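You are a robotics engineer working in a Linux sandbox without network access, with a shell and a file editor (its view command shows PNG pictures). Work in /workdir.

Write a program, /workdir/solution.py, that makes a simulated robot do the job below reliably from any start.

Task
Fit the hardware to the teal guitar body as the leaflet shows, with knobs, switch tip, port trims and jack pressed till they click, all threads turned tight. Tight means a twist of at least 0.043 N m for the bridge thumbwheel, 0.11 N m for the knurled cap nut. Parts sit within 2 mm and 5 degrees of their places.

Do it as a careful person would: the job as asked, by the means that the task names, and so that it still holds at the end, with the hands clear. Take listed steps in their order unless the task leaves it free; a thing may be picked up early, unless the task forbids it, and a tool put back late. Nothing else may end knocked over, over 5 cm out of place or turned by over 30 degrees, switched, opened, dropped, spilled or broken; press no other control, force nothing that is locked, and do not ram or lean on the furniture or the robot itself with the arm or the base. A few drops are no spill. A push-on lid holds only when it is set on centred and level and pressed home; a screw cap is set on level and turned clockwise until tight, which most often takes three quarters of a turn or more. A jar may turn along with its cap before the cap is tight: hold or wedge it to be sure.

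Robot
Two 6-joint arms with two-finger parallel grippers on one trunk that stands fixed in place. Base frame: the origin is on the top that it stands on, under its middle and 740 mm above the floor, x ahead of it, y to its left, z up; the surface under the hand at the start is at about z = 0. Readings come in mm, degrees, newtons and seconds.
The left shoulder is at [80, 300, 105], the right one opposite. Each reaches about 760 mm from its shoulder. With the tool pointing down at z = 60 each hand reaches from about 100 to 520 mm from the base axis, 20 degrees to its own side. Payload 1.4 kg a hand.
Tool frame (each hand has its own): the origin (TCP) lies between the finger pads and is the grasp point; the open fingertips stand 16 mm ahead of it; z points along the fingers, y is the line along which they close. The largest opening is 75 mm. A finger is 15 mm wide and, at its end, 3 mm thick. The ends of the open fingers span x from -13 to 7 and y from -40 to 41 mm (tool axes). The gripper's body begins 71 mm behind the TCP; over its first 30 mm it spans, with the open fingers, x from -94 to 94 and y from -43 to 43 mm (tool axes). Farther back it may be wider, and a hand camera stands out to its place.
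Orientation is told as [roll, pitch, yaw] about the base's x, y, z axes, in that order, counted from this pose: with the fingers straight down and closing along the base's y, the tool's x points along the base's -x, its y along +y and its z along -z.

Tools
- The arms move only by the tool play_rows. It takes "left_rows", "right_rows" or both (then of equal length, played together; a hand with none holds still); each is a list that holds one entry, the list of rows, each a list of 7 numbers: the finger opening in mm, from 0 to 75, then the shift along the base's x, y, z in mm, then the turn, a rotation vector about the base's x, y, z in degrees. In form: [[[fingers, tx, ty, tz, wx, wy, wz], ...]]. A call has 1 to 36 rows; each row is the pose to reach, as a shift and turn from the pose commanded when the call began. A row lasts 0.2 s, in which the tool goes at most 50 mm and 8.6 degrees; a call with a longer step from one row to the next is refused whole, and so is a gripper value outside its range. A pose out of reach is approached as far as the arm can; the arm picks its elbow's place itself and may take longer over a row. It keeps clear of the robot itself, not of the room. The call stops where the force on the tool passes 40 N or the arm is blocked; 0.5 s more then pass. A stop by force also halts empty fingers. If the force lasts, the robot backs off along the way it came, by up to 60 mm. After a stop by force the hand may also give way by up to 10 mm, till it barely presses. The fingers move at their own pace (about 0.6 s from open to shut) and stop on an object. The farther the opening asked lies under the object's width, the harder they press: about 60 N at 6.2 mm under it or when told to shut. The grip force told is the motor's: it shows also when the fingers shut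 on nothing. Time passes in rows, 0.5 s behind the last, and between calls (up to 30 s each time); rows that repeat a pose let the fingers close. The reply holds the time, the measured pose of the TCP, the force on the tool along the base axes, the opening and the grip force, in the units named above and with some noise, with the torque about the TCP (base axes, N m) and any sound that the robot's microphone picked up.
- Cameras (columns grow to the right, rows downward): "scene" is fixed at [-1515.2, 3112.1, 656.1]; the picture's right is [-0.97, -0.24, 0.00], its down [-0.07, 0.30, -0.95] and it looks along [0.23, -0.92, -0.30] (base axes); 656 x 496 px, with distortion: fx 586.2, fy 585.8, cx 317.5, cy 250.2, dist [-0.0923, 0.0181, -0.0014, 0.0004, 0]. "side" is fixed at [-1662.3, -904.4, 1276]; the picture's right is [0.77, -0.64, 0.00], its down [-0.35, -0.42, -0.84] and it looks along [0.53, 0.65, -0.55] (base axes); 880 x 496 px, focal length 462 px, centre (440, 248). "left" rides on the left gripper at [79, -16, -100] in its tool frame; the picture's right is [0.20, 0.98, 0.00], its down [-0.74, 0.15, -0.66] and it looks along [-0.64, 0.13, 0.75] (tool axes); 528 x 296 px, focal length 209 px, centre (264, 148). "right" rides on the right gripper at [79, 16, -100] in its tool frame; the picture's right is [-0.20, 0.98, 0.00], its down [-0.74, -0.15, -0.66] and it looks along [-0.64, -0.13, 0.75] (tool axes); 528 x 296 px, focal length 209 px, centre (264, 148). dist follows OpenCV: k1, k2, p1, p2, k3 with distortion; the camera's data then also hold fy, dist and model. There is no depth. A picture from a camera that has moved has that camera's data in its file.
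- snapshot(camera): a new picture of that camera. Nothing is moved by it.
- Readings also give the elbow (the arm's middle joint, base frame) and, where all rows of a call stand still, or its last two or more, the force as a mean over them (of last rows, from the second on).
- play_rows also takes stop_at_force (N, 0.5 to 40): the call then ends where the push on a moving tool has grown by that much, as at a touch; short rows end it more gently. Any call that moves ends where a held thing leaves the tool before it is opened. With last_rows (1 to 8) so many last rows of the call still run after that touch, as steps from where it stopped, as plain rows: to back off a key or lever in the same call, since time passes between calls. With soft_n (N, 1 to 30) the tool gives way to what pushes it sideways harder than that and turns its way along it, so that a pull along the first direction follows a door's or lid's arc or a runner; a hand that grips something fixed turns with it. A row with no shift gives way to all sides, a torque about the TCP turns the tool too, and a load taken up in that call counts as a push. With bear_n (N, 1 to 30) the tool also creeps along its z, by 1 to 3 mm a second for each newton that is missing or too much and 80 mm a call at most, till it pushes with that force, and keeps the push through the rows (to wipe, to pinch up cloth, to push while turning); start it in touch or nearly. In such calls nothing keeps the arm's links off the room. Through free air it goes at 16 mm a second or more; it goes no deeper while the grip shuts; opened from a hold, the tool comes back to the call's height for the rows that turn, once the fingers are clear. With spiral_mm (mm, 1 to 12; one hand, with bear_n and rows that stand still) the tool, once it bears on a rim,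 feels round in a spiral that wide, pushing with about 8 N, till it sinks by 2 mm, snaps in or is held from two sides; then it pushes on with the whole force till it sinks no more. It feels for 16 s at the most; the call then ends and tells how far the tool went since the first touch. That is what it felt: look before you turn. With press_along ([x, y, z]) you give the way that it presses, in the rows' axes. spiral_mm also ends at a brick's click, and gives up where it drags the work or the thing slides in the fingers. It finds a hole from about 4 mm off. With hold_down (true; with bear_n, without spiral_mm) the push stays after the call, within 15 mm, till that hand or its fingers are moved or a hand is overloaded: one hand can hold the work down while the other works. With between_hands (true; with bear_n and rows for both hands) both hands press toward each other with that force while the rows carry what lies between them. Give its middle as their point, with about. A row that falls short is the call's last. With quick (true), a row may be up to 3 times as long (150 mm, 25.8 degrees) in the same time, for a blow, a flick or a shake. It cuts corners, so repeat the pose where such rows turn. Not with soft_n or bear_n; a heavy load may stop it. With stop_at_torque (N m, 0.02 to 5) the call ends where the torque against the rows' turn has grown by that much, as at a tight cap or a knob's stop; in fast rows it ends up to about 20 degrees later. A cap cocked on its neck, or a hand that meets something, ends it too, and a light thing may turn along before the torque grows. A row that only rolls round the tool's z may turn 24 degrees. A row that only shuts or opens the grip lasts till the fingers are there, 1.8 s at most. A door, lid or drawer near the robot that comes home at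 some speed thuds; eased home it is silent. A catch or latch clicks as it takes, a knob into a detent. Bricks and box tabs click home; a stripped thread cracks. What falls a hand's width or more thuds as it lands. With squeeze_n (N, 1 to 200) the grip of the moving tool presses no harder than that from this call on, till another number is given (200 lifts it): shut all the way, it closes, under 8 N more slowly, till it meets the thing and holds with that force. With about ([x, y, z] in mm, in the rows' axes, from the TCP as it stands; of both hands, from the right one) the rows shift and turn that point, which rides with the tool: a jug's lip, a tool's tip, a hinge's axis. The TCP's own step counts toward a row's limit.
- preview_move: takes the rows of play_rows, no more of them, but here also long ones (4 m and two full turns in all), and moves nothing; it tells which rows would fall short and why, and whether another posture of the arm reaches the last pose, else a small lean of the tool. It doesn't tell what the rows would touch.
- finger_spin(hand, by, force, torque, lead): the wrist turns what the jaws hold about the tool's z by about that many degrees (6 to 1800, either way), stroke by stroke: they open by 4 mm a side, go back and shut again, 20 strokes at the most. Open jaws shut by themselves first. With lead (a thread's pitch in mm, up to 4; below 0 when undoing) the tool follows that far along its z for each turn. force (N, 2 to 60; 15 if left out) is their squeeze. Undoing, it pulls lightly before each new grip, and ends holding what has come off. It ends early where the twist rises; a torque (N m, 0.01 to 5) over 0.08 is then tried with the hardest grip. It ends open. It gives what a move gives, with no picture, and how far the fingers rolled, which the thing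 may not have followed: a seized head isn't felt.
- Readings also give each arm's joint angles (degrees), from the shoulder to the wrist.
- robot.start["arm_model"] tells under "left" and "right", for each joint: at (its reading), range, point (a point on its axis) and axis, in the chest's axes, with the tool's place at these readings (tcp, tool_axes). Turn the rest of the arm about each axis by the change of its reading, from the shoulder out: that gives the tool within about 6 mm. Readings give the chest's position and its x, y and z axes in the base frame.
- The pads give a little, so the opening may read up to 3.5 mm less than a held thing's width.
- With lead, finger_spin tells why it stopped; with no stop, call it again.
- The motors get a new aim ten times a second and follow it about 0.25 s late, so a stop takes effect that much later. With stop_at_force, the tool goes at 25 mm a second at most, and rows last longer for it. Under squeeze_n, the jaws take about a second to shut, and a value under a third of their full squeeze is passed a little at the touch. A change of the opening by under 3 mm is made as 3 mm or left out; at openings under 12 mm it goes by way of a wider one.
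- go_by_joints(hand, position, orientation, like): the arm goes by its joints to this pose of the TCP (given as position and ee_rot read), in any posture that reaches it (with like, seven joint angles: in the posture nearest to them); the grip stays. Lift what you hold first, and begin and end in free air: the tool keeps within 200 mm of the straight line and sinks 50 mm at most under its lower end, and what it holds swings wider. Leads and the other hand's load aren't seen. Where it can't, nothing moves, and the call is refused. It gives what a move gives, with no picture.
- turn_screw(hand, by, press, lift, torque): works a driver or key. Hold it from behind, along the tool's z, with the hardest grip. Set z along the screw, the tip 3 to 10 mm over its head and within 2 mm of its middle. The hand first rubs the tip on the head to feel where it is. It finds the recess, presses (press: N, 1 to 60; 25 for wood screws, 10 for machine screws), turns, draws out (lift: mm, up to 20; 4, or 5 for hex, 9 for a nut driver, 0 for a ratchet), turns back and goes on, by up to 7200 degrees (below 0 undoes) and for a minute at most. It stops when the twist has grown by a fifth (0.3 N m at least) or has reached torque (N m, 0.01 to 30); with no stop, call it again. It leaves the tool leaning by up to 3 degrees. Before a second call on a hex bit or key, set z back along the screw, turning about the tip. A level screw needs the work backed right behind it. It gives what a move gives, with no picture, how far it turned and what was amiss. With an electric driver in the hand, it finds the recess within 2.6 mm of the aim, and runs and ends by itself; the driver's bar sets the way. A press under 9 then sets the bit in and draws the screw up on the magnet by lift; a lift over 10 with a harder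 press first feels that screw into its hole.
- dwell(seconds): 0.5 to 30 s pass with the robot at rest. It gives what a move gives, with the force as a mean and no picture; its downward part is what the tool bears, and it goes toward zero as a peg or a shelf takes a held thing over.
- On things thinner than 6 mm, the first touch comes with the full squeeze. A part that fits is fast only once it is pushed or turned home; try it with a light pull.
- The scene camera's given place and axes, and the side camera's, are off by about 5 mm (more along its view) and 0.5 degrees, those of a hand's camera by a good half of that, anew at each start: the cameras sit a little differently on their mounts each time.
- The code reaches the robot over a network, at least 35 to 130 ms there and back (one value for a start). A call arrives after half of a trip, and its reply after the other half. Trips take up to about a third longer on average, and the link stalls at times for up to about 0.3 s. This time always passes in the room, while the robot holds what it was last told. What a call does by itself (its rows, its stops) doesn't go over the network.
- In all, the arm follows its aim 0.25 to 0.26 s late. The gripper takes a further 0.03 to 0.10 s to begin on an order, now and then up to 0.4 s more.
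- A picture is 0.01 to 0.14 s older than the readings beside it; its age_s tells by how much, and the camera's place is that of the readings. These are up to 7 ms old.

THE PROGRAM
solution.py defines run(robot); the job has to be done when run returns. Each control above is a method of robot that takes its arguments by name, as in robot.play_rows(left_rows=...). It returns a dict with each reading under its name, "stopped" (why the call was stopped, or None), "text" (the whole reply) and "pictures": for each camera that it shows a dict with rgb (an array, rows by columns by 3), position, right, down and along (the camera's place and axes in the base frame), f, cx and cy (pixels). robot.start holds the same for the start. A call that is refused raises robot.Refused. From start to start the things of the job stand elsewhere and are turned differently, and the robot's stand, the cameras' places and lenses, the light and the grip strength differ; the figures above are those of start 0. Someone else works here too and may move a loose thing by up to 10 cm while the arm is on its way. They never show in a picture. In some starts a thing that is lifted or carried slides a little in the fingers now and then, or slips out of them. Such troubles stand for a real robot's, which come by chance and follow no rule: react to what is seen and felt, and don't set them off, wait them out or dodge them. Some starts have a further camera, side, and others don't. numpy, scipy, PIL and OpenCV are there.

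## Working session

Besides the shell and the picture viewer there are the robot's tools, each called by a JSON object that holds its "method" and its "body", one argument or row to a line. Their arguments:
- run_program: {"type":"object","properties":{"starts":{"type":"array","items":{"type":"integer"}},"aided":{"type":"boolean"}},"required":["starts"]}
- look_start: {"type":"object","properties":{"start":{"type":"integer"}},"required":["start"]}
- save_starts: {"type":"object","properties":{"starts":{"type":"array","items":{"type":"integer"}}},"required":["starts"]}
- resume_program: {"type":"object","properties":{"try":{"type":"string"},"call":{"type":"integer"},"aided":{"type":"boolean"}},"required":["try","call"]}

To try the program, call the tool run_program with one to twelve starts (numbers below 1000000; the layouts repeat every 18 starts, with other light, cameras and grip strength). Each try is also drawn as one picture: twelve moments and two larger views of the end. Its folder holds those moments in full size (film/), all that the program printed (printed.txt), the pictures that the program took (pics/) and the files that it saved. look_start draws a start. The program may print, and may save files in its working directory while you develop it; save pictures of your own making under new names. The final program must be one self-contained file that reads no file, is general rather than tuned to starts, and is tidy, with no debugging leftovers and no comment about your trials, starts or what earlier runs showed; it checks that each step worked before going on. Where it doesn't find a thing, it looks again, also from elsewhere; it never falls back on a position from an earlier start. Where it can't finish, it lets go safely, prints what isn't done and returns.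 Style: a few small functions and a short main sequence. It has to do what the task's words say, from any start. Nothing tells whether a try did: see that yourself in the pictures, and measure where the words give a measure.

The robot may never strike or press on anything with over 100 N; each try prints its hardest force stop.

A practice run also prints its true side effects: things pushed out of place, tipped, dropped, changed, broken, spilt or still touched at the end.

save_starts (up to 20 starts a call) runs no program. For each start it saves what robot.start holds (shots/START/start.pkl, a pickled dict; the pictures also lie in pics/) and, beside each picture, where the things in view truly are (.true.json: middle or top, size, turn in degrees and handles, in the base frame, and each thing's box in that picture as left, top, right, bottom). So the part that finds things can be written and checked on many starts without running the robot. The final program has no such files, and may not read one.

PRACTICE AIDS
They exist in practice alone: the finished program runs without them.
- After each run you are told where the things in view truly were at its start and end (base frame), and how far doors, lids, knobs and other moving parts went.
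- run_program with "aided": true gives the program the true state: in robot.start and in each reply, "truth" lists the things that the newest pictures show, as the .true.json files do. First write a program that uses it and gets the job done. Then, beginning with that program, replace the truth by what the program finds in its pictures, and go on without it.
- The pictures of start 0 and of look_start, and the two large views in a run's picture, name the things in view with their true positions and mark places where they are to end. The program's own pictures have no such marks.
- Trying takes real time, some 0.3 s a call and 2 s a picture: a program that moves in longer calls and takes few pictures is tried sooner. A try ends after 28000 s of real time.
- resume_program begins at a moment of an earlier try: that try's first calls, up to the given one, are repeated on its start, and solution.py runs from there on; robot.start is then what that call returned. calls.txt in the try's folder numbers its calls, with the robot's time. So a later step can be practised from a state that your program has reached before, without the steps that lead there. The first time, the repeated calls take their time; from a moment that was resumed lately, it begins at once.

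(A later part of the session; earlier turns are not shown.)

```bash
cd /workdir/src; cat p6_arm.py p7_cell.py
```

```text
# ------------------------------------------------------------------------------------ the arms

SOFTNESS = np.array([0.13, 0.13, 0.13, 3.3, 3.3, 3.3])   # degrees that each joint yields to 1 N m
UNREAD_FLEX = 0.15                                       # mm that the tool seems to sink under 1 N
LIFTS = np.outer((0, 5, 10, 16, 24, 35, 50), (0, -1, 0, 0, 0, 0))
SWERVES = np.random.default_rng(0).normal((0, -20, 0, 0, 0, 0), (20, 20, 25, 25, 20, 30), (200, 6))
DETOURS = [*LIFTS, *sorted(SWERVES, key=norm)]           # how far the joints leave the straight way at its middle
ALONG = np.linspace(0, 1, 80)
BENT = np.maximum(LOWEST, (-180, -180, 27, -180, -180, -180))   # the lower limits, with the elbow never straight


# The robot's left half, as its controller keeps off it: boxes with a round margin.
TRUNK = [((61, 208, 15), (61, 392, 15), 49), ((60, 300, 0), (60, 300, 129), 60),
         ((0, 0, 0), (0, 0, 900), 31), ((0, 0, 6), (0, 0, 6), 57)]


def off_trunk(points):
    """How far each set of points is from the robot's trunk."""
    points = np.where([0, 1, 0], abs(points), points)
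    return np.min([norm(points - points.clip(least, most)).min(-1) - margin for least, most, margin in TRUNK], 0)


def read_pose(reply, name):
    T = flat(*reply[name + '_position'])
    T[:3, :3] = Rotation.from_euler('xyz', reply[name + '_ee_rot'], degrees=True).as_matrix()
    return T @ DOWN


def camera_pose(picture):
    T = flat(*picture['position'])
    T[:3, :3] = Rotation.from_matrix(np.array([picture[axis] for axis in ('right', 'down', 'along')]).T).as_matrix()
    return T


@dataclass
class Load:
    """A part taken up from a rest; hold is its pose in the tool's frame, felt tells if a touch has confirmed that."""
    rest: Rest
    hold: np.ndarray
    width: float
    felt: bool = False

    @property
    def kind(self):
        return self.rest.kind


class Arm:
    """One arm. All poses that it takes and gives are true ones, as far as the gauge and the last look tell."""

    def __init__(self, robot, name):
        self.robot, self.name, self.side = robot, name, 1 if name == 'left' else -1
        mount = inv(read_pose(robot.start, name)) @ camera_pose(robot.start['pictures'][name])
        self.gauge = Gauge(SHOULDERS[name], mount)
        self.joints, self.ways, self.correction = np.zeros(6), np.zeros(6), np.eye(4)
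        self.opening, self.load, self.clicks, self.cast = 75, None, 0, np.array([4.75, 0, 0])
        self.last_goal, self.shunned = np.zeros(6), []
        self.take(robot.start)

    def take(self, reply):
        self.reading, self.gap = read_pose(reply, self.name), reply[self.name + '_finger_gap']
        self.force, self.moment = np.array(reply[self.name + '_ft_force']), np.array(reply[self.name + '_moment'])
        self.clicks += any(sound in str(reply.get('heard')) for sound in ('snap', 'click'))
        self.went_by(solve_joints(inv(self.gauge.shoulder) @ self.reading))

    def went_by(self, joints):
        """Follows which side of its play each joint is on."""
        self.ways, self.joints = np.clip(self.ways + (joints - self.joints) / 0.12, -1, 1), joints

    @property
    def tool(self):
        return self.correction @ self.gauge.frames(self.joints, self.ways)[-1, 0]

    @property
    def camera(self):
        return self.tool @ self.gauge.mount

    @property
    def part(self):
        return self.tool @ self.load.hold

    def view(self):
        """A new picture, with the hand itself left out."""
        view = View(self.robot.snapshot(camera=self.name)['pictures'][self.name], self.camera)
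        if len(self.gauge.finger_sightings) < 8 and not self.load:
            self.see_fingers(view)
        view = view.behind([(hand_shape(self.gap), self.tool)], 2 if self.gauge.finger_sightings else 8)
        self.cast = view.balance(self.cast)
        return view

    def see_fingers(self, view):
        """Learns how the camera sits on the hand."""
        model = [(hand_shape(self.gap), self.tool)]
        match = fit(view, model, view.camera, (3, 3, 5, 0.3, 0.3, 0.3), (9, 6, 4, 3, 2, 1.5))
        note('fingers', match.support, match.count, twist(inv(view.camera) @ match.move @ view.camera))  # dev
        if match.support > 0.5:
            self.gauge.finger_sightings.append((inv(match.move @ self.tool) @ view.camera, self.gauge.weight(match)))
            if not self.gauge.sightings:
                adjust([self.gauge], 3)
            view.camera = self.camera

    def play(self, steps, **options):
        """Plays shifts and turns from where the tool is; gives the reply."""
        rows = [[float(self.opening), *map(float, step)] for step in steps]
        try:
            reply = self.robot.play_rows(**{self.name + '_rows': [rows]}, **options)
        except self.robot.Refused as refusal:
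            raise Trouble(f'a move was refused: {refusal}') from refusal
        self.take(reply)
        return reply

    def steps_by(self, path):
        return [step_to(self.reading, T) for T in self.gauge.shoulder @ chain(path)[-1]]

    def joints_for(self, tools):
        """The readings at which the tool will have these poses when it comes straight from here."""
        tools = inv(self.correction) @ tools
        ways = np.clip(self.ways + (self.gauge.joints_for(tools, self.ways) - self.joints) / 0.12, -1, 1)
        return self.gauge.joints_for(tools, ways)

    def reach(self, tool, pace=12, **options):
        """Goes straight to a pose, by pace mm a row; gives the reply."""
        joints = self.joints_for(tool)
        if self.gauge.room(joints)[0] < 0:
            raise Trouble('a pose is out of reach')
        step = self.steps_by(joints)[0]
        count = int(min(max(norm(step[:3]) / pace, norm(step[3:]) / 5), 34)) + 1
        return self.play([step * min(k / count, 1) for k in range(1, count + 2)], **options)

    def rise(self, height):
        """Moves the command straight up or down, also while the tool presses on something."""
        self.check(self.reach(flat(z=height) @ self.tool, 6))

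    def push(self, distance, lag=0, give=3.3):
        """Lowers the tool by distance, or until its lag behind the command has grown to give; gives the lag."""
        end = self.tool[2, 3] - distance
        while (left := self.tool[2, 3] - end) > 0.5 and lag < give - 0.7:
            step = max(min(left + 0.4, give - lag), 1.5)
            lag += step - self.tool[2, 3]
            self.rise(-step)
            lag = max(lag + self.tool[2, 3], -1)
            note('push', step, 'left', self.tool[2, 3] - end, 'lag', lag, self.force)  # dev
        return lag

    def strained(self, tool, point, force):
        """The command under which the tool, held up in a pose, presses straight down at a point with a force."""
        joints = self.gauge.joints_for(inv(self.correction) @ tool, self.ways)[0]
        frames = self.gauge.frames(joints)[:6, 0]
        axes = np.einsum('jab,jb->ja', frames[:, :3, :3], AXES)
        joints = joints + SOFTNESS * (np.cross(point - frames[:, :3, 3], (0, 0, -force / 1000)) * axes).sum(1)
        return self.gauge.shoulder @ chain(joints)[-1][0]

    def press(self, point, most):
        """Presses down at a point, harder where nothing gives, up to a force or a click; then eases off."""
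        start, clicks, force, command = self.tool, self.clicks, 7, self.reading

        def aim(height, push):
            target = self.strained(flat(z=self.tool[2, 3] - start[2, 3] + height) @ start, point, push)
            self.check(self.play([step_to(command, target) * share for share in (0.3, 0.6, 0.9, 1, 1)]))
            return target

        for _ in range(14):
            height = self.tool[2, 3]
            command = aim(-0.7, force)
            stalled = height - self.tool[2, 3] < 1.4
            note('press', force, self.tool[2, 3] - start[2, 3], step_to(start, self.tool)[:2], self.force, self.clicks - clicks)  # dev
            if self.clicks > clicks or self.force[2] > 33 or stalled and force >= most:
                break
            force += 5 * stalled
        aim(1 + UNREAD_FLEX * force, 0)

    def settle(self, tool, tolerance=0.5, tries=5):
        """Goes to a pose and corrects till it is there."""
        size = np.inf
        for _ in range(tries):
            miss = step_to(self.tool, tool)
            before, size = size, norm(miss * (1, 1, 0.6, 0.8, 0.8, 0.8))
            if size < tolerance:
                break
            if size > max(4, 0.75 * before):
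                raise Trouble(f'the {self.name} hand is held up')
            self.check(self.reach(stepped(self.tool, miss * (1 if size > 2 else 0.7))))

    def grip(self, opening, **options):
        self.opening = opening
        return self.play([np.zeros(6)], **options)

    def check(self, reply):
        if 'out of reach' in reply['text']:
            self.shunned.append(self.last_goal)
            raise Trouble(f'the {self.name} arm fell short')
        if reply['stopped']:
            raise Trouble(f"the {self.name} arm was stopped: {reply['stopped']}")
        if self.load and self.gap < self.load.width - 4:
            raise Trouble(f'the {self.load.kind.name} slipped out')

    def above(self, joints, height):
        """The posture higher up: straight up where the arm can, else by its shoulder."""
        joints = np.ravel(joints)
        tool = self.gauge.frames(joints)[-1, 0]
        straight = self.gauge.joints_for(flat(z=height) @ tool)[0]
        lift = np.degrees(height / norm(tool[:2, 3] - self.gauge.shoulder[:2, 3]))
        return straight if self.gauge.room(straight) > 2 else joints - (0, lift, 0, 0, 0, 0)

    def clearances(self, terrain, joints, gaps, margin=Terrain.NARROW, loaded=True):
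        """For each posture: how high the fingers with their load, and the rest of the arm, are above the terrain,
        and how far the hand is from the trunk."""
        frames, read = self.gauge.frames(joints), self.gauge.shoulder @ chain(joints)[-1]
        fingers, palm = finger_points(*np.ravel(gaps)), palm_points(-16 * self.side)
        aloof = off_trunk(read[:, None, :3, 3]) - 100
        close = read[aloof < 130]
        aloof[aloof < 130] = np.minimum(off_trunk(carry(close, fingers[::7])), off_trunk(carry(close, palm)) + 3)
        if self.load and loaded:
            fingers = np.vstack([fingers, carry(self.load.hold, self.load.kind.points[::3])])
        links = np.concatenate([carry(frames[2], np.linspace(0, (245, 0, 60), 7)), carry(frames[4], [(0, 0, 0)])], 1)
        return (terrain.clearance(carry(frames[-1], fingers), margin),
                np.minimum(terrain.clearance(carry(frames[-1], palm), Terrain.WIDE),
                           terrain.clearance(links, Terrain.VERY_WIDE) - 40), aloof)

    def ways_to(self, goal):
        """Rows of joint angles that lead to a goal, each with the size of its detour; the straighter ones first."""
        ends, offsets = np.array([self.joints, goal]), self.gauge.state[0]
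        least = np.minimum(np.maximum(BENT, LOWEST - offsets) + 3, ends.min(0))
        most = np.maximum(np.minimum(HIGHEST, HIGHEST - offsets) - 3, ends.max(0))
        for detour in DETOURS:
            share = ALONG ** 2 * (3 - 2 * ALONG) if detour.any() else ALONG
            arch = np.minimum(1.2 * np.sin(np.pi * ALONG), 1)
            path = np.clip(self.joints + np.outer(share, goal - self.joints) + np.outer(arch, detour), least, most)
            if chain(path * (0, 1, 1, 1, 1, 1))[4][8:-8, 0, 3].min() > 40:
                yield path, norm(detour)

    def path_to(self, terrain, goal, margin=25):
        """A way by the joints that keeps clear of everything, with no more of a detour than it needs."""
        best, lowest = None, np.inf
        for path, detour in self.ways_to(goal):
            clear = np.array(self.clearances(terrain, path, max(self.gap, self.opening), Terrain.WIDE))
            first, last = clear[:, :1] - 4, clear[:, -1:] - 4
            needed = np.minimum(margin, np.minimum(first.clip(-4) + 150 * ALONG, last.clip(-4) + 150 * (1 - ALONG)))
            lack = (needed - clear).clip(0, 60).sum()
            if (clear > np.minimum(first, last).clip(None, 8)).all() and lack + 0.3 * detour < lowest:
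                best, lowest = path, lack + 0.3 * detour
            if lack == 0:
                break
        if best is None:
            self.shunned.append(goal)
            raise Trouble('no free way was found')
        return best

    def follow(self, path, **options):
        """Moves along rows of joint angles, or till it is stopped; gives the last reply."""
        tools = chain(path)[-1]
        steps = twist(inv(tools[:-1]) @ tools[1:])
        rows = np.r_[0, np.cumsum(np.maximum(norm(steps[:, :3]) / 36, norm(steps[:, 3:]) / 6.8) + 1e-6)]
        count = int(rows[-1]) + 3
        at = np.interp(np.arange(1, count + 1), [0, 2, count - 2, count], [0, 1, rows[-1] - 1, rows[-1]]
                       if count > 4 else np.array([0, 2, count - 2, count]) * rows[-1] / count)
        path = np.array([np.interp(at, rows, column) for column in path.T]).T
        for part in np.array_split(path, count // 23 + 1):
            steps = self.steps_by(part)
            for joints in part[:-1]:
                self.went_by(joints)
            reply = self.play([steps[0] / 2, *steps, steps[-1]], **options)
            if reply['stopped'] or 'out of reach' in reply['text']:
                break
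        return reply

    def travel(self, terrain, goal):
        self.correction, self.last_goal = np.eye(4), goal
        self.check(self.follow(self.path_to(terrain, goal)))

    def pass_through(self, tools, **options):
        """Moves through a row of poses near the place last looked at; gives the last reply."""
        return self.follow(np.array([self.joints, *self.gauge.joints_for(inv(self.correction) @ tools, self.ways)]), **options)

    def lift(self, height):
        self.check(self.reach(self.correction @ self.gauge.frames(self.above(self.joints, height))[-1, 0]))

    def outlines(self):
        """The arm as solids that the other one has to keep off."""
        frames = self.gauge.frames(self.joints)[:, 0]
        box = grid(*[(-45, 45)] * 3)
        return [carry(frames[-1], np.vstack([palm_points(0), finger_points(75)])),
                *[np.vstack([a[:3, 3] + box, b[:3, 3] + box]) for a, b in zip(frames[1:4], frames[2:5])]]


# ------------------------------------------------------------------------------------ looking around

SURVEY_CELLS = raised_to(grid(np.arange(40, 720, 25), np.arange(-1000, 1001, 25)), 10)


def near(T, radius):
    return ramp(norm(SURVEY_CELLS[:, :2] - T[:2, 3]), radius + 25, radius - 25)


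def outlooks(arm, count=900):
    """Tool poses from which to look around, how well each shows each cell of the bench, and how fresh it is."""
    random, tools, covers = np.random.default_rng(0), [], []
    view = View(arm.robot.start['pictures'][arm.name], arm.gauge.mount).behind([(hand_shape(12), np.eye(4))], 14)
    while len(tools) < count:
        swing, radius, z, turn, tilt, bank = random.uniform((-70, 200, 120, -100, -35, -25), (100, 520, 260, 100, 30, 25))
        base = arm.gauge.shoulder @ flat(yaw=swing * arm.side)
        tool = aimed((*carry(base, (radius, 0, 0))[:2], z), swing * arm.side + turn, tilt, bank)
        if room_in(solve_joints(inv(arm.gauge.shoulder) @ tool)) > 8:
            view.camera = tool @ arm.gauge.mount
            rays = SURVEY_CELLS - view.camera[:3, 3]
            shown = view.shows(view.project(SURVEY_CELLS), 22) & (view.depth(SURVEY_CELLS) > 50)
            tools.append(tool)
            covers.append(shown * ramp(norm(rays), 540, 260) * ramp(-rays[:, 2] / norm(rays), 0.3, 0.6))
    return np.array(tools), np.array(covers, np.float32), np.ones(count)


class Cell:
    """Both arms and what they know of the bench. One arm works at a time, the other is parked."""

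    def __init__(self, robot):
        self.arms = [Arm(robot, name) for name in SHOULDERS]
        self.scene = Scene([arm.gauge for arm in self.arms])
        self.outlooks = {arm: outlooks(arm) for arm in self.arms}
        self.unseen, self.parked, self.fitted, self.fallen = np.ones(len(SURVEY_CELLS)), set(), {}, set()

    @property
    def body(self):
        return self.scene.find(BODY)[0]

    @property
    def clicks(self):
        return sum(arm.clicks for arm in self.arms)

    def terrain(self, arm, thing=None):
        """What an arm has to keep clear of, with the other one where it is parked; an upset thing to take does not count."""
        others = [solid for other in self.parked - {arm} for solid in other.outlines()]
        return self.scene.terrain(others, thing if thing and thing.upset else None)

    def park(self, arm):
        if arm not in self.parked:
            arm.travel(self.terrain(arm), np.array([100 * arm.side, 0, 90, 70, 0, 0]))
            self.parked.add(arm)

    def travel(self, arm, joints):
        for other in self.arms:
            if other is not arm:
                self.park(other)
        self.parked.discard(arm)
        arm.travel(self.terrain(arm), joints)

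    def look(self, arm):
        """Takes a picture and learns all that it shows; gives the view and the places seen."""
        arm.correction = np.eye(4)
        view = arm.view()
        around = view.behind([(arm.load.kind.shape, arm.part)], 5) if arm.load else view
        seen = self.scene.update(arm, around)
        view.camera = arm.camera
        note('look', arm.name, arm.joints, arm.gauge.camera_doubt(arm.joints), len(seen))  # dev
        dump(self, arm, view)  # dev
        return view, seen

    def look_out(self, arm, worth, least=0):
        """Looks from an outlook that is near and worth much, and more than least; gives the view."""
        tools, covers, fresh = self.outlooks[arm]
        joints, worth = arm.gauge.joints_for(tools), worth * fresh
        order = np.argsort(-worth * np.sqrt(arm.gauge.camera_doubt(joints)[1]) / (200 + norm(joints - arm.joints)))[:200]
        clear = np.min(arm.clearances(self.terrain(arm), joints[order], 75, Terrain.WIDE), 0)
        for best in order[(clear > 55) & (arm.gauge.room(joints[order]) > 3) & (worth[order] > least)][:5]:
            fresh[best] *= 0.2
            try:
                arm.opening = arm.opening if arm.load else 75 if len(arm.gauge.finger_sightings) < 4 else 12
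                self.travel(arm, joints[best])
            except Trouble:
                continue
            view, _ = self.look(arm)
            self.unseen *= 1 - 0.95 * covers[best]
            return view
        return None

    def look_at(self, arm, wanted, least=0):
        return self.look_out(arm, self.outlooks[arm][1] @ wanted, least)

    def find_body(self):
        teal = np.zeros(len(SURVEY_CELLS))
        for arm in [self.arms[k // 3 % 2] for k in range(18)]:
            view = self.look_at(arm, (self.unseen + 0.1) * (SURVEY_CELLS[:, 0] > 150) + 20 * teal)
            if self.scene.find(BODY):
                return arm
            if view:
                pixels = view.project(SURVEY_CELLS)
                teal = np.where(view.shows(pixels), view.at(view.teal(), pixels), teal)
        raise Trouble('the guitar body was not found')

    def sweep(self, arm, wanted, least, done=lambda: False):
        """Looks over those of the wanted cells that were not seen lately."""
        for _ in range(14):
            if done() or not self.look_at(arm, self.unseen * wanted, least):
                break

    def study_islands(self, done, around, radius):
        """Looks at each unexplained patch within a radius so that all of it is in the picture."""
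        tried = np.zeros((0, 2))
        while not done() and len(tried) < 16:
            choices = []
            for island in self.scene.islands():
                tries = (norm(tried - island.mean(0)) < 50).sum()
                wanted = (norm(SURVEY_CELLS[:, None, :2] - island).min(1) < 20) & (near(around, radius + 40) > 0)
                for arm in self.arms if tries < 3 and wanted.any() else []:
                    worth = self.outlooks[arm][1][:, wanted].min(1)
                    urge = worth.max() * min(len(island), 12) * 0.3 ** tries * (1 if arm in self.parked else 2)
                    choices.append((urge, arm, worth, island.mean(0)))
            if not choices:
                break
            _, arm, worth, middle = max(choices, key=lambda choice: choice[0])
            note('island', middle, worth.max())  # dev
            tried = np.vstack([tried, middle])
            self.look_out(arm, worth ** 2)

    def survey(self):
        """Finds the body, gauges each arm by it, and looks the bench over."""
        first = self.find_body()
        self.unseen[:] = 1
        for arm in sorted(self.arms, key=lambda arm: arm is not first):
            for _ in range(10):
                if sum(sighting[0] is self.body.place for sighting in arm.gauge.sightings) < 5:
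                    self.look_at(arm, near(self.body.pose, 130))
            self.sweep(arm, near(self.body.pose, 680) * (0.2 + 0.8 * (SURVEY_CELLS[:, 1] * arm.side > 0)), 5)
        self.study_islands(lambda: not any(map(self.scene.lacking, STOCK)), self.body.pose, 900)

    def look_around(self, around, radius, done=lambda: False):
        """Looks anew at the bench within a radius of a pose, and at its unexplained patches."""
        self.unseen[:] = 1
        for arm in sorted(self.arms, key=lambda arm: (arm in self.parked, -arm.side * around[1, 3])):
            self.sweep(arm, near(around, radius), 4, done)
        self.study_islands(done, around, radius)

    def hunt(self, kind, around, seats):
        """Looks from several sides for a part that has fallen near a pose."""
        hunt = Hunt(self.scene, kind, around, seats)
        for count in range(9):
            wanted = near(hunt.best.pose, 40) if hunt.best and count % 3 else near(around, 70 + 15 * count)
            arm = max(self.arms, key=lambda arm: (self.outlooks[arm][1] @ wanted).max() * (1 if arm in self.parked else 1.2))
            if view := self.look_at(arm, wanted):
                hunt.add(view)
            if hunt.merit > 0.6:
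                break
        note('HUNT', kind.name, count, hunt.merit, *(hunt.best and (hunt.best.pose[:3, 3], tilt_of(hunt.best.pose), tilt_of(hunt.best.rest.pose), hunt.best.upset) or ()))  # dev
        if hunt.merit > 0.3:
            self.scene.remove([thing for thing in self.scene.things if thing.rest and thing not in hunt.others and clash(thing, hunt.best)])
            self.scene.things += [hunt.best] * self.scene.lacking(kind)

    def search(self, kind, around, seats=()):
        """Makes sure that a loose thing of a kind is known: if none is, looks in ever wider circles around a pose."""
        for radius in (130, 330, 1500):
            if kind in self.fallen and self.scene.lacking(kind) and radius < 1500:
                self.hunt(kind, around, seats)
            if not self.scene.loose(kind):
                self.look_around(around, radius, lambda: bool(self.scene.loose(kind)))
            if self.scene.loose(kind):
                return
            self.fallen.add(kind)
        raise Trouble(f'no {kind.name} was found')
```

```bash
cd /workdir/src; cat p8a_plan.py p9_main.py; ls ../dev; cat ../dev/t72.py ../dev/t73.py ../dev/st.py ../dev/lg.py
```

```text
# ------------------------------------------------------------------------------------ planning

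TILTS = (0, 7, 14, 21, 28, 34, 39, 43, 47, 50, 54, -10, -20, -28, -35, -41)
SKEWS = (15, -15, 28, -28, 38, -38, 50, -50, 62, -62)   # closing fingers turn a flat-sided part by this much
NO_WAY = 1e6


def turned(T, turns):
    return np.array([T @ flat(yaw=yaw) for yaw in np.arange(turns) * 360 / turns])


def opened(width, by):
    return np.minimum(width + by, 75)


def holds_of(grips, lying=np.eye(4), skew=0):
    """The ways to hold a resting part: its poses in the tool's frame, its widths there, and their costs."""
    rows = [(inv(aimed(grip.point, grip.heading + skew, tilt) @ flat(-np.clip(tilt / 4, -4, 4.5), 0, -FINGERTIP)) @ lying,
             grip.width, grip.cost) for grip in grips for tilt in TILTS]
    return [np.array(column) for column in zip(*rows)]


def costs_at(arm, terrain, tools, gaps, headroom):
    """How hard it is for an arm to be at each of these poses, and above them, with the fingers at these openings."""
    joints, higher = (arm.gauge.joints_for(flat(z=z) @ tools) for z in (0, headroom))
    room, lean = np.minimum(arm.gauge.room(joints), arm.gauge.room(higher)), 180 - tilt_of(tools)
    fingers, palm, aloof = arm.clearances(terrain, joints, gaps, loaded=False)
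    snug = terrain.clearance(carry(tools, finger_points(gaps[-1] + 6)[::2]), Terrain.NARROW) < -1.5
    return (0.3 * lean + 0.02 * lean ** 2 + 70 * ramp(room, 18, 0) ** 2 + 30 * snug + 40 * ramp(palm, 25, 0)
            + 150 * ramp(aloof, 28, -2) ** 2 + sum(80 * np.exp(-(norm(joints - goal) / 20) ** 2) for goal in arm.shunned)
            + NO_WAY * ((room < 1.5) | (fingers < -1.5) | (palm < 3) | (aloof < -2)))


def costs_of(arm, terrain, parts, holds, widths, opens, headroom=12):
    """The costs of having a part at each of these poses in each of these holds, with the fingers opened by so much."""
    tools = parts[:, None] @ inv(holds)
    costs = np.full(tools.shape[:2], NO_WAY)
    likely = (tilt_of(tools) > 118) & (room_in(solve_joints(inv(arm.gauge.base) @ tools)) > 1)
    for width in set(widths):
        if (index := likely & (widths == width)).any():
            costs[index] = costs_at(arm, terrain, tools[index], opened(width, np.array(opens)), headroom)
    return costs


def slant_of(arm, parts, holds):
    """How flatly the hand's camera looks at a held part: run over drop."""
    rays = (parts[:, None] @ inv(holds) @ arm.gauge.mount - parts[:, None])[..., :3, 3]
    return norm(rays[..., :2]) / np.maximum(rays[..., 2], 20)


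def free_spots(cell, terrain, radius):
    """Spots around the body where the bench was seen and nothing stands within a radius, in no order."""
    spots = raised_to(grid(np.arange(60, 500, 36), np.arange(-720, 721, 36)), 0)
    around = raised_to(grid(*[np.linspace(-1, 1, 7)] * 2), 0)
    around = spots[:, None] + around[norm(around) < 1.1] * radius
    seen = cell.scene.bare[tuple(np.int32((around[..., :2] - CORNER) // 10).T)].mean(0) > 0.8
    spots = spots[seen & (terrain.clearance(around, Terrain.WIDE) > -0.5) & (abs(spots[:, 1] - cell.body.pose[1, 3]) + radius < 660)]
    return spots[np.random.default_rng(0).permutation(len(spots))]


def free_stops(cell, terrain, rest):
    """Poses in which a part could rest on the bench with room for the fingers, in all turns at each spot."""
    spots = free_spots(cell, terrain, rest.kind.radius + 14)[:110]
    return np.reshape([turned(flat(*spot), ROUND) @ rest.pose for spot in spots], (-1, 4, 4))


@dataclass
class Plan:
    """A move of a thing by an arm: the open tool's pose in the thing's frame, the load, and where that goes."""
    cost: float
    arm: Arm
    thing: Thing
    stance: np.ndarray
    gap: float
    load: Load
    target: np.ndarray = None
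    direct: bool = False

    def to(self, targets, costs, direct):
        return replace(self, cost=self.cost + costs.min(), target=targets[costs.argmin()], direct=direct)


def plans_to_take(arm, terrain, thing, skews=()):
    """For each hold the easiest way to take a thing in it, as yet with nowhere to go."""
    rest, doubt, options = thing.rest, 200 * ramp(thing.place.merit, 0.3, 0.1), []
    sources = turned(thing.pose @ inv(rest.pose), rest.turns) @ rest.pose
    holds, widths, extras = holds_of(rest.grips, rest.pose)
    for skew in (0, *skews):
        loose, by = holds_of(rest.grips, rest.pose, skew)[0], 75 if skew else 13
        slewing = 80 + 2 * abs(skew) + 2 * widths * abs(np.tan(np.radians(skew))) if skew else 0
        costs, gaps = costs_of(arm, terrain, sources, loose, widths, [by]) + extras + slewing + doubt, opened(widths, by)
        stances = inv(thing.pose) @ sources[costs.argmin(0)] @ inv(loose)
        options.append([Plan(cost, arm, thing, stance, gap, Load(rest, hold, width))
                        for cost, stance, gap, hold, width in zip(costs.min(0), stances, gaps, holds, widths)])
    return [min(plans, key=lambda plan: plan.cost) for plans in zip(*options)]


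def plans_by_stops(cell, terrains, things, puts):
    """Moves to spots from where a part is brought on more easily; puts holds each arm's costs of that for each hold."""
    rest = things[0].rest
    stops, (holds, widths, extras) = free_stops(cell, terrains[cell.arms[0]], rest), holds_of(rest.grips, rest.pose)
    if not len(stops):
        return

    @cache
    def at_stops(arm, index):
        return costs_of(arm, terrains[arm], stops, holds[[index]], widths[[index]], [13])[:, 0]

    onward = np.min([at_stops(arm, index) + extras[index] + costs[index]
                     for arm, costs in puts.items() for index in np.argsort(costs)[:12]], 0)
    onward = np.tile(onward.reshape(-1, rest.turns, ROUND // rest.turns).min(1), rest.turns).ravel()
    onward += 60 + 25 * ramp(stops[:, 0, 3], 150, 60)
    for arm, terrain in terrains.items():
        for thing in things:
            takes = plans_to_take(arm, terrain, thing, SKEWS * (rest.turns == 2))
            yield from (takes[index].to(stops, at_stops(arm, index) + onward, False)
                        for index in np.argsort([plan.cost for plan in takes])[:16] if takes[index].cost < NO_WAY)


def plan_move(cell, things, goals, headroom, any_grip=False):
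    """The easiest move that takes one of these parts, which rest alike, to one of the goals or else on the way there."""
    holds, widths, extras = holds_of(things[0].rest.grips, things[0].rest.pose)
    terrains = {arm: cell.terrain(arm) for arm in cell.arms}
    barred = NO_WAY * (extras >= OFF_CENTRE) * (not any_grip)
    puts = {arm: 1.5 * costs_of(arm, terrains[arm], goals, holds, widths, (4, 9), headroom) + barred
            + 35 * np.maximum(slant_of(arm, goals, holds) - 0.84, 0) for arm in cell.arms}
    plans = [plan.to(goals, costs, True) for arm in cell.arms for thing in things
             for plan, costs in zip(plans_to_take(arm, terrains[arm], thing), puts[arm].T)]
    if min(plan.cost for plan in plans) > 110:
        plans += plans_by_stops(cell, terrains, things, {arm: costs.min(0) for arm, costs in puts.items()})
    return min(plans, key=lambda plan: plan.cost)


def plan_righting(cell, thing):
    """The move that takes an upset part to just above a free spot, turned as near upright as the hand can."""
    angles = grid(range(0, 360, 30), (-61, -50, -35, -20, 0, 20, 35, 45, 55, 61), (-55, -42, 0, 42, 55))
    turns, heights, plans = np.array([aimed((0, 0, 0), *three) for three in angles]), np.array([17, 23, 29, 36, 44, 54]), []
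    for arm in cell.arms:
        terrain = cell.terrain(arm, thing)
        takes, spots = plans_to_take(arm, terrain, thing), free_spots(cell, terrain, thing.kind.radius + 20)
        spots = spots[np.argsort(abs(norm(spots - arm.gauge.shoulder[:3, 3]) - 370) + 0.5 * abs(spots[:, 0] - 300))[:24:3]]
        tools = np.array([[flat(*spot[:2], z) @ turns for z in heights] for spot in spots]).reshape(-1, 4, 4)
        for width in {plan.load.width for plan in takes if len(spots)}:
            costs = costs_of(arm, terrain, tools, np.eye(4)[None], np.array([width]), [13]).reshape(len(spots), len(heights), -1)
            for plan in [plan for plan in takes if plan.load.width == width]:
                parts = turns @ plan.load.hold
                drops = heights[:, None] + carry(parts, thing.kind.points)[..., 2].min(1)
                total = costs + 8 * tilt_of(parts) + 3 * abs(angles[:, 2]) + 10 * abs(drops) + NO_WAY * (drops < -1)
                plans.append(plan.to(tools[[total.argmin()]] @ plan.load.hold, total.min(keepdims=True), False))
    if not plans:
        raise Trouble('there is no room on the bench')
    return min(plans, key=lambda plan: plan.cost)


def cost_to_take(cell, thing):
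    return min(plan.cost for arm in cell.arms for plan in plans_to_take(arm, cell.terrain(arm, thing), thing))


SWEEP, RUN_UP = 80, 22   # how far a held ring sweeps sideways, and how far it first slides in lengthwise


def plan_sweep(cell, thing):
    """The move of a pickup ring to beside a small part, from where its long side can sweep that within reach."""
    terrain, radius, goals = cell.scene.terrain(), thing.kind.radius, []
    for side in (1, -1):
        lane = grid(np.arange(-50 - radius, SWEEP + radius, 5), side * np.arange(12, -80 - RUN_UP, -5), [0])
        goals += [turned(way @ flat(-27 - radius, (-33 - RUN_UP) * side, 3), 2) for way in turned(thing.pose, ROUND)
                  if carry(way, (SWEEP, 0, 0))[0] > 60
                  and terrain.clearance(carry(way, lane[norm(lane) > radius + 6]), Terrain.NARROW) > -1
                  and cost_to_take(cell, *things_at(thing.rest, way @ flat(SWEEP - 4))) < 150]
    plan = goals and plan_move(cell, cell.scene.loose(RING), np.concatenate(goals), 25, any_grip=True)
    if not plan or plan.cost >= NO_WAY:
        raise Trouble(f'a {thing.kind.name} is out of reach')
    return plan


def plan_shove(cell, thing):
    """The arm, the pose of its shut fingers and the shift that best push a hemmed-in part into the open."""
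    holds, widths, _ = holds_of([Grip((0, 0, 2), heading, 0) for heading in range(0, 360, 30)])
    before, level, options = {arm: cell.terrain(arm) for arm in cell.arms}, thing.place.pose, [(NO_WAY,)]
    cell.scene.remove([thing])
    after = {arm: cell.terrain(arm) for arm in cell.arms}
    for way in turned(level, ROUND):
        outline = raised_to(carry(inv(way) @ thing.pose, thing.kind.points)[:, :2], 1)
        back = outline[outline[:, 0] < outline[:, 0].min() + 1.5].mean(0)
        for length in (30, 55, 80):
            lane = 0.85 * outline[::3] + grid(np.arange(10, length + 1, 5), [0], [0])[:, None]
            if after[cell.arms[0]].clearance(carry(way, lane), Terrain.NARROW).min() < 0:
                break
            tips = np.array([way @ flat(back[0] - 10 + along, back[1]) for along in np.linspace(0, length + 6, 5)])
            onward = min(cost_to_take(cell, *things_at(thing.rest, pose(length * way[:3, 0]) @ level)), 400) + length
            for arm in cell.arms:
                costs = np.maximum(costs_of(arm, before[arm], tips[:1], holds, widths, [0]),
                                   costs_of(arm, after[arm], tips, holds, widths, [0])).max(0)
                options.append((costs.min() + onward, arm, tips[0] @ inv(holds[costs.argmin()]), (length + 6) * way[:3, 0]))
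    cell.scene.things.append(thing)
    cost, *shove = min(options, key=lambda option: option[0])
    note('SHOVE', thing.kind.name, cost, shove[2:])  # dev
    if cost >= NO_WAY:
        raise Trouble(f'the {thing.kind.name} is out of reach')
    return shove


def plan_aside(cell, arm):
    """A near pose on the bench in which the held part can be put down."""
    terrain = cell.terrain(arm)
    stops = free_stops(cell, terrain, arm.load.rest)
    if not len(stops):
        raise Trouble('there is no room on the bench')
    costs = costs_of(arm, terrain, stops, arm.load.hold[None], np.array([arm.load.width]), [13])[:, 0]
    return stops[np.argmin(costs + 0.1 * norm(stops[:, :3, 3] - arm.part[:3, 3]) + 60 * ramp(stops[:, 0, 3], 220, 120))]


STRIDE = 4   # degrees between neighbouring stances


def stances(cell, T, grip, by):
    """For each arm and tilt: the tool's poses for a grip, clockwise round the upright axis of T, and their costs."""
    holds, widths, _ = holds_of([grip])
    parts = turned(T, 360 // STRIDE)[::-1]
    for arm in cell.arms:
        costs = costs_of(arm, cell.terrain(arm), parts, holds, widths, [by])
        yield from ((arm, parts @ inv(hold), column) for hold, column in zip(holds, costs.T))


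def plan_tap(cell, top):
    """The arm and the tool's pose with which the shut fingers best press on a point."""
    arm, tools, costs = min(stances(cell, top, Grip((0, 0, 1), 0, 0), 0), key=lambda stance: stance[2].min())
    if costs.min() >= NO_WAY:
        raise Trouble('there is no room to press')
    return arm, tools[costs.argmin()]


def plan_stroke(cell, thing):
    """The arm and the row of tool poses that make the longest easy stroke on a nut."""
    runs = []
    for arm, tools, costs in stances(cell, thing.pose, thing.kind.grips[0], 9):
        for first in range(len(costs)):
            index = np.arange(first, first + 200 // STRIDE) % len(costs)
            index = index[:np.argmax(np.r_[costs[index], NO_WAY] > 150)]
            runs.append((np.sum(1 / (1 + costs[index] / 60)), arm, tools[index]))
    _, arm, tools = max(runs, key=lambda run: run[0])
    if len(tools) < 5:
        raise Trouble(f'there is no room to turn the {thing.kind.name}')
    return arm, tools


# ------------------------------------------------------------------------------------ the job

PICKUP_SEATS = [Seat(kind, None, flat(*at, -10, 90), 10, 2.5, Fitting) for kind, at in zip((BLACK, SILVER), CAVITIES)]
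PANEL_SEAT = Seat(PANEL, None, flat(*SLOT, -18), 18, 2.5, Fitting)
SEATS = [
    *PICKUP_SEATS,
    *[Seat(RING, seat, flat(z=10), seat.kind.height - 10, 2.5, Fitting) for seat in PICKUP_SEATS],
    Seat(TAILPIECE, None, flat(0, STUDS[0][1], 3.3, 90), 16.7, 2.5, Fitting),
    *[Seat(NUT, None, flat(*at, 11.2), 8.8, 7.4, Thread) for at in STUDS],
    *[Seat(WHEEL, None, flat(*at, 2.2), 17.8, 5.5, Thread) for at in POSTS],
    Seat(BRIDGE, None, flat(0, POSTS[0][1], 7.8, 90), 12.2, 2.5, Fitting),
    PANEL_SEAT,
    Seat(TIP, PANEL_SEAT, flat(*LEVER, 28), 9, 6.3, PushFit),
    *[Seat(KNOB, PANEL_SEAT, flat(*at, 22.3), 12.4, 9.4, PushFit) for at in SHAFTS],
    Seat(JACK, None, flat(*JACK_HOLE, -21), 21, 14, PushFit, 6),
    Seat(LARGE_TRIM, None, flat(*LARGE_PORT, -12), 12, 9, PushFit, 5),
    *[Seat(SMALL_TRIM, None, flat(*at, -12), 12, 9, PushFit, 5) for at in SMALL_PORTS]]


def run(robot):
    cell, unsure = Cell(robot), []
    try:
        cell.survey()
        gather(cell)
        for seat in SEATS:
            if not fit_part(cell, seat):
                unsure.append(seat.kind.name)
    except Trouble as trouble:
        print(f'Stopped: {trouble}.')
    for arm in cell.arms:
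        free_hand(cell, arm)
        with suppress(Trouble):
            cell.park(arm)
    undone = [seat.kind.name for seat in SEATS if seat not in cell.fitted]
    print(f"Not fitted: {', '.join(undone) or 'nothing'}. Fitted but not confirmed: {', '.join(unsure) or 'nothing'}.")
ba0.py
ba1.py
ba2.py
ba3.py
bias.py
crops.py
drops.py
dry.py
e1.py
e2.py
e3.py
e4.py
e5.py
ed.py
env.py
ev.py
he.py
kin0.py
lab.py
layouts.py
lg.py
mc.py
ov.py
p1_geo.py
p2_vision.py
p3_shapes.py
p4_gauge.py
plan18.py
pv.py
rp.py
rw.py
sfit.py
shapefit.py
slips.py
st.py
t1.py
t10.py
t11.py
t12.py
t13.py
t14.py
t15.py
t16.py
t17.py
t18.py
t19.py
t2.py
t20.py
t21.py
t22.py
t23.py
t24.py
t25.py
t26.py
t27.py
t28.py
t29.py
t3.py
t30.py
t31.py
t32.py
t33.py
t34.py
t35.py
t36.py
t37.py
t38.py
t39.py
t4.py
t40.py
t41.py
t42.py
t43.py
t44.py
t45.py
t46.py
t5.py
t50.py
t51.py
t52.py
t53.py
t54.py
t55.py
t56.py
t57.py
t58.py
t59.py
t6.py
t60.py
t61.py
t62.py
t63.py
t64.py
t65.py
t66.py
t67.py
t68.py
t69.py
t7.py
t70.py
t71.py
t72.py
t73.py
t74.py
t75.py
t8.py
t9.py
t_ba.py
t_ba2.py
t_body.py
t_cal.py
t_cal2.py
t_fing.py
t_fing2.py
t_fingers.py
t_parts0.py
t_parts1.py
t_parts2.py
t_parts3.py
t_parts4.py
t_parts5.py
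tm.py
tr.py
util.py
v.py
wh.py
wrap.py
x1.py
x2.py
x3.py
x4.py
x5.py
x6.py
x7.py
z.py
import sys; sys.path.insert(0,'/workdir/dev')
from env import *
import re,collections
def cases(prefixes):
  for dd in sorted(d for p in prefixes for d in glob.glob(f'/workdir/runs/{p}*')):
    R=Run(os.path.basename(dd)); L=open(dd+'/log.txt').read().split('\n')
    for i,l in enumerate(L):
        m=re.match(r'(\d+) DROP (.*) (seat|way) \[(.*?)\] \[(.*?)\]',l)
        if not m: continue
        c=int(m[1]); name=m[2]; w=np.array(m[5].split(),float)
        j=next(k for k in range(i,len(L)) if 'CHECKPOINT' in L[k] or 'END' in L[k]); end=int(L[j].split()[0])
        nxt=next((int(x.split()[0]) for x in L[i:j] if ' gripped' in x or 'SHOVE' in x),end)
        before=[t['centre'] for r in R.log[:c-R.base] for t in r[2].get('truth') or [] if SHORT.get(t['name'])==name and 'centre' in t]
        tr=None
        for r in R.log[c+4-R.base:end-R.base]:
            ts=[t for t in r[2].get('truth') or [] if SHORT.get(t['name'])==name and 'centre' in t and norm(np.subtract(t['centre'][:2],w[:2]))<170 and not any(norm(np.subtract(t['centre'],b))<3 for b in before)]
            if ts: tr=ts[0]; break
        if tr: yield dd[-2:],R,c,nxt,KINDS[name],w,tr
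def things_of(d,kind,w):
    out=[]
    for n,T,loose,lv in d['things']:
        if n==kind.name and loose and norm(T[:2,3]-w[:2])<170: continue
        out.append(Thing(KINDS[n],Place(T),np.eye(4),None,None if lv is None else sunk(KINDS[n].shape,lv)))
    return out
def seats_of(kind):
    def P(s): return (P(s.host) if s.host else np.eye(4))@s.offset
    return [P(s) for s in SEATS if s.kind is kind]
if __name__=='__main__':
  only=sys.argv[2:]; ims=[]
  for s,R,c,nxt,kind,w,tr in cases(sys.argv[1].split(',')):
    if only and f'{s}:{c}' not in only: continue
    t0=time.time(); n=0; H=None; out=[]
    for d in [d for d in R.dumps if c+3<d['call']<nxt and not d['load']][:25]:
        v=R.view(d); th=things_of(d,kind,w); body=[t for t in th if t.kind is BODY][0]
        sh=body.pose[:2,3]-(352,round((body.pose[1,3]-10.5)/100)*100+11.5); tp=np.r_[sh,0]+tr['centre']
        if not (v.shows(v.project(tp+grid([-12,12],[-12,12],[0]))).all() and norm(tp-v.camera[:3,3])<420): continue
        if not H:
            seats=[T for T in seats_of(kind) if not any(t.kind is kind and norm((body.pose@T)[:2,3]-t.pose[:2,3])<3 for t in th)][:1]
            sc=Scene([]); sc.things=th; H=Hunt(sc,kind,flat(*w),seats)
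        TXT.clear(); H.add(v); n+=1; f=H.best
        if only: print(d['call']); print('\n'.join(sorted(TXT,key=lambda l:-float(l.split()[-1]))[:5]))
        if f:
            p=carry(f.pose,(0,0,kind.height/2))
            out.append('%s%s t%.0f r%.0f m%.2f'%('' if norm(p[:2]-tp[:2])<12 else 'XX',(p-tp).round().astype(int).tolist(),tilt_of(f.pose),tilt_of(f.rest.pose),H.merit))
            im=overlay(v,[f.model],tp,max(kind.radius*1.3,35),200); im=cv2.resize(im,(200,200)); cv2.putText(im,'%s:%d t%d/%.0f'%(s,d['call'],tr['tilt'],tilt_of(f.pose)),(2,12),0,0.45,(255,255,0))
        if n>=3 and H.merit>0.55 or n==7: break
    if out: ims.append(im)
    print(s,c,kind.name[:9],'z%d'%tr['centre'][2],'T%d'%tr['tilt'],'|',n,out[-1:],'%.1fs'%((time.time()-t0)/max(n,1)),flush=True)
  ims+=[np.zeros((200,200,3),np.uint8)]*(-len(ims)%8)
  cv2.imwrite('/workdir/tmp/v%s.png'%sys.argv[1][-1],np.vstack([np.hstack(ims[k:k+8]) for k in range(0,len(ims),8)])[:,:,::-1])
import sys; sys.path.insert(0,'/workdir/dev')
from env import *
R=Run('027_start73'); f=sorted(glob.glob(R.dir+'/ck*.pkl'))[0]
cell=restore(f,None); cell.parked=set()
b=cell.body.pose; print(b[:3,3])
for rest in RESTS:
    if not rest.look and rest.kind not in (SILVER,JACK,PANEL): continue
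    for yaw,z in ((20,0),(100,38)):
        lv=flat(*(b[:2,3]+((-30,-30) if z else (0,300))),z,yaw)
        th=things_at(rest,lv)[0]; th.upset=True
        keep=cell.scene.things; cell.scene.things=[t for t in keep if t.kind is BODY or norm(t.pose[:2,3]-lv[:2,3])>120]+[th]
        t0=time.time(); p=plan_righting(cell,th); tool=p.target@inv(p.load.hold)
        print('%-16s %3.0f z%d'%(rest.kind.name,tilt_of(rest.pose),z),p.arm.name,'cost %.0f'%p.cost,'w',round(p.load.width),'pick lean %.0f'%(180-tilt_of(th.pose@p.stance)),'put lean %.0f bank %.0f z %.0f'%(180-tilt_of(tool),np.degrees(np.arcsin(tool[2,1])),tool[2,3]),'tilt %.0f pitch %.0f drop %.0f'%(tilt_of(p.target),np.degrees(np.arcsin(p.target[2,1])),carry(p.target,rest.kind.points)[:,2].min()),'%.1fs'%(time.time()-t0))
        cell.scene.things=keep
"""st.py RUNPREFIX: stats of tries, probes, inspects, strokes"""
import sys,glob,re,collections
import numpy as np
ds=sorted(glob.glob(f'/workdir/runs/{sys.argv[1]}_start*'),key=lambda d:int(d.split('start')[-1]))
what=sys.argv[2:] or ['try']
nums=lambda s:[float(x) for x in re.findall(r'-?\d+\.?\d*',s)]
tries=collections.defaultdict(list); probes=collections.defaultdict(list); insp=collections.defaultdict(list)
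for d in ds:
    s=d.split('start')[-1]
    for l in open(d+'/log.txt'):
        m=re.match(r'(\d+) (TRY|PROBE|INSPECT) ([a-z ]+?) (-?\d.*)',l)
        if not m: continue
        c,tag,k,v=m[1],m[2],m[3],nums(m[4])
        if tag=='TRY':
            if v[0]==0: tries[k].append([s,c,1])
            else: tries[k][-1][2]=int(v[0])+1
        if tag=='PROBE': probes[k].append(v[0])
        if tag=='INSPECT': insp[k].append((s,c,v[0],v[1],v[2]))
if 'try' in what:
    for k in tries: print('%-16s'%k,' '.join(str(n) if n<4 else f'{n}(s{s}:{c})' for s,c,n in tries[k]))
if 'probe' in what:
    for k in probes: print('%-16s'%k,' '.join('%.1f'%n for n in probes[k]))
if 'insp' in what:
    for k in insp: print('%-16s'%k,' '.join('%.2f/%.1f'%(a,h)+('' if a>0.3 and h<2 else f'(s{s}:{c})') for s,c,a,n,h in insp[k]))
import sys,glob,re
d=sorted(glob.glob(f'/workdir/runs/{sys.argv[1]}'))[0]; a=int(sys.argv[2]) if len(sys.argv)>2 else -1; b=int(sys.argv[3]) if len(sys.argv)>3 else 10**9
skip=sys.argv[4].split(',') if len(sys.argv)>4 else ['cand','sight','fingers','look','unmatched']
for l in open(d+'/log.txt'):
    l=re.sub(r'(\| )?head pan, tilt: \[.*?\]( \|)?|; the commanded pose.*','',l); w=l.split()
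    if w[1:]==['TEXT','play_rows']: continue
    if w and w[0].isdigit():
        if not a<=int(w[0])<=b or (len(w)>1 and w[1] in skip): continue
    print(l.rstrip()[:260])
```

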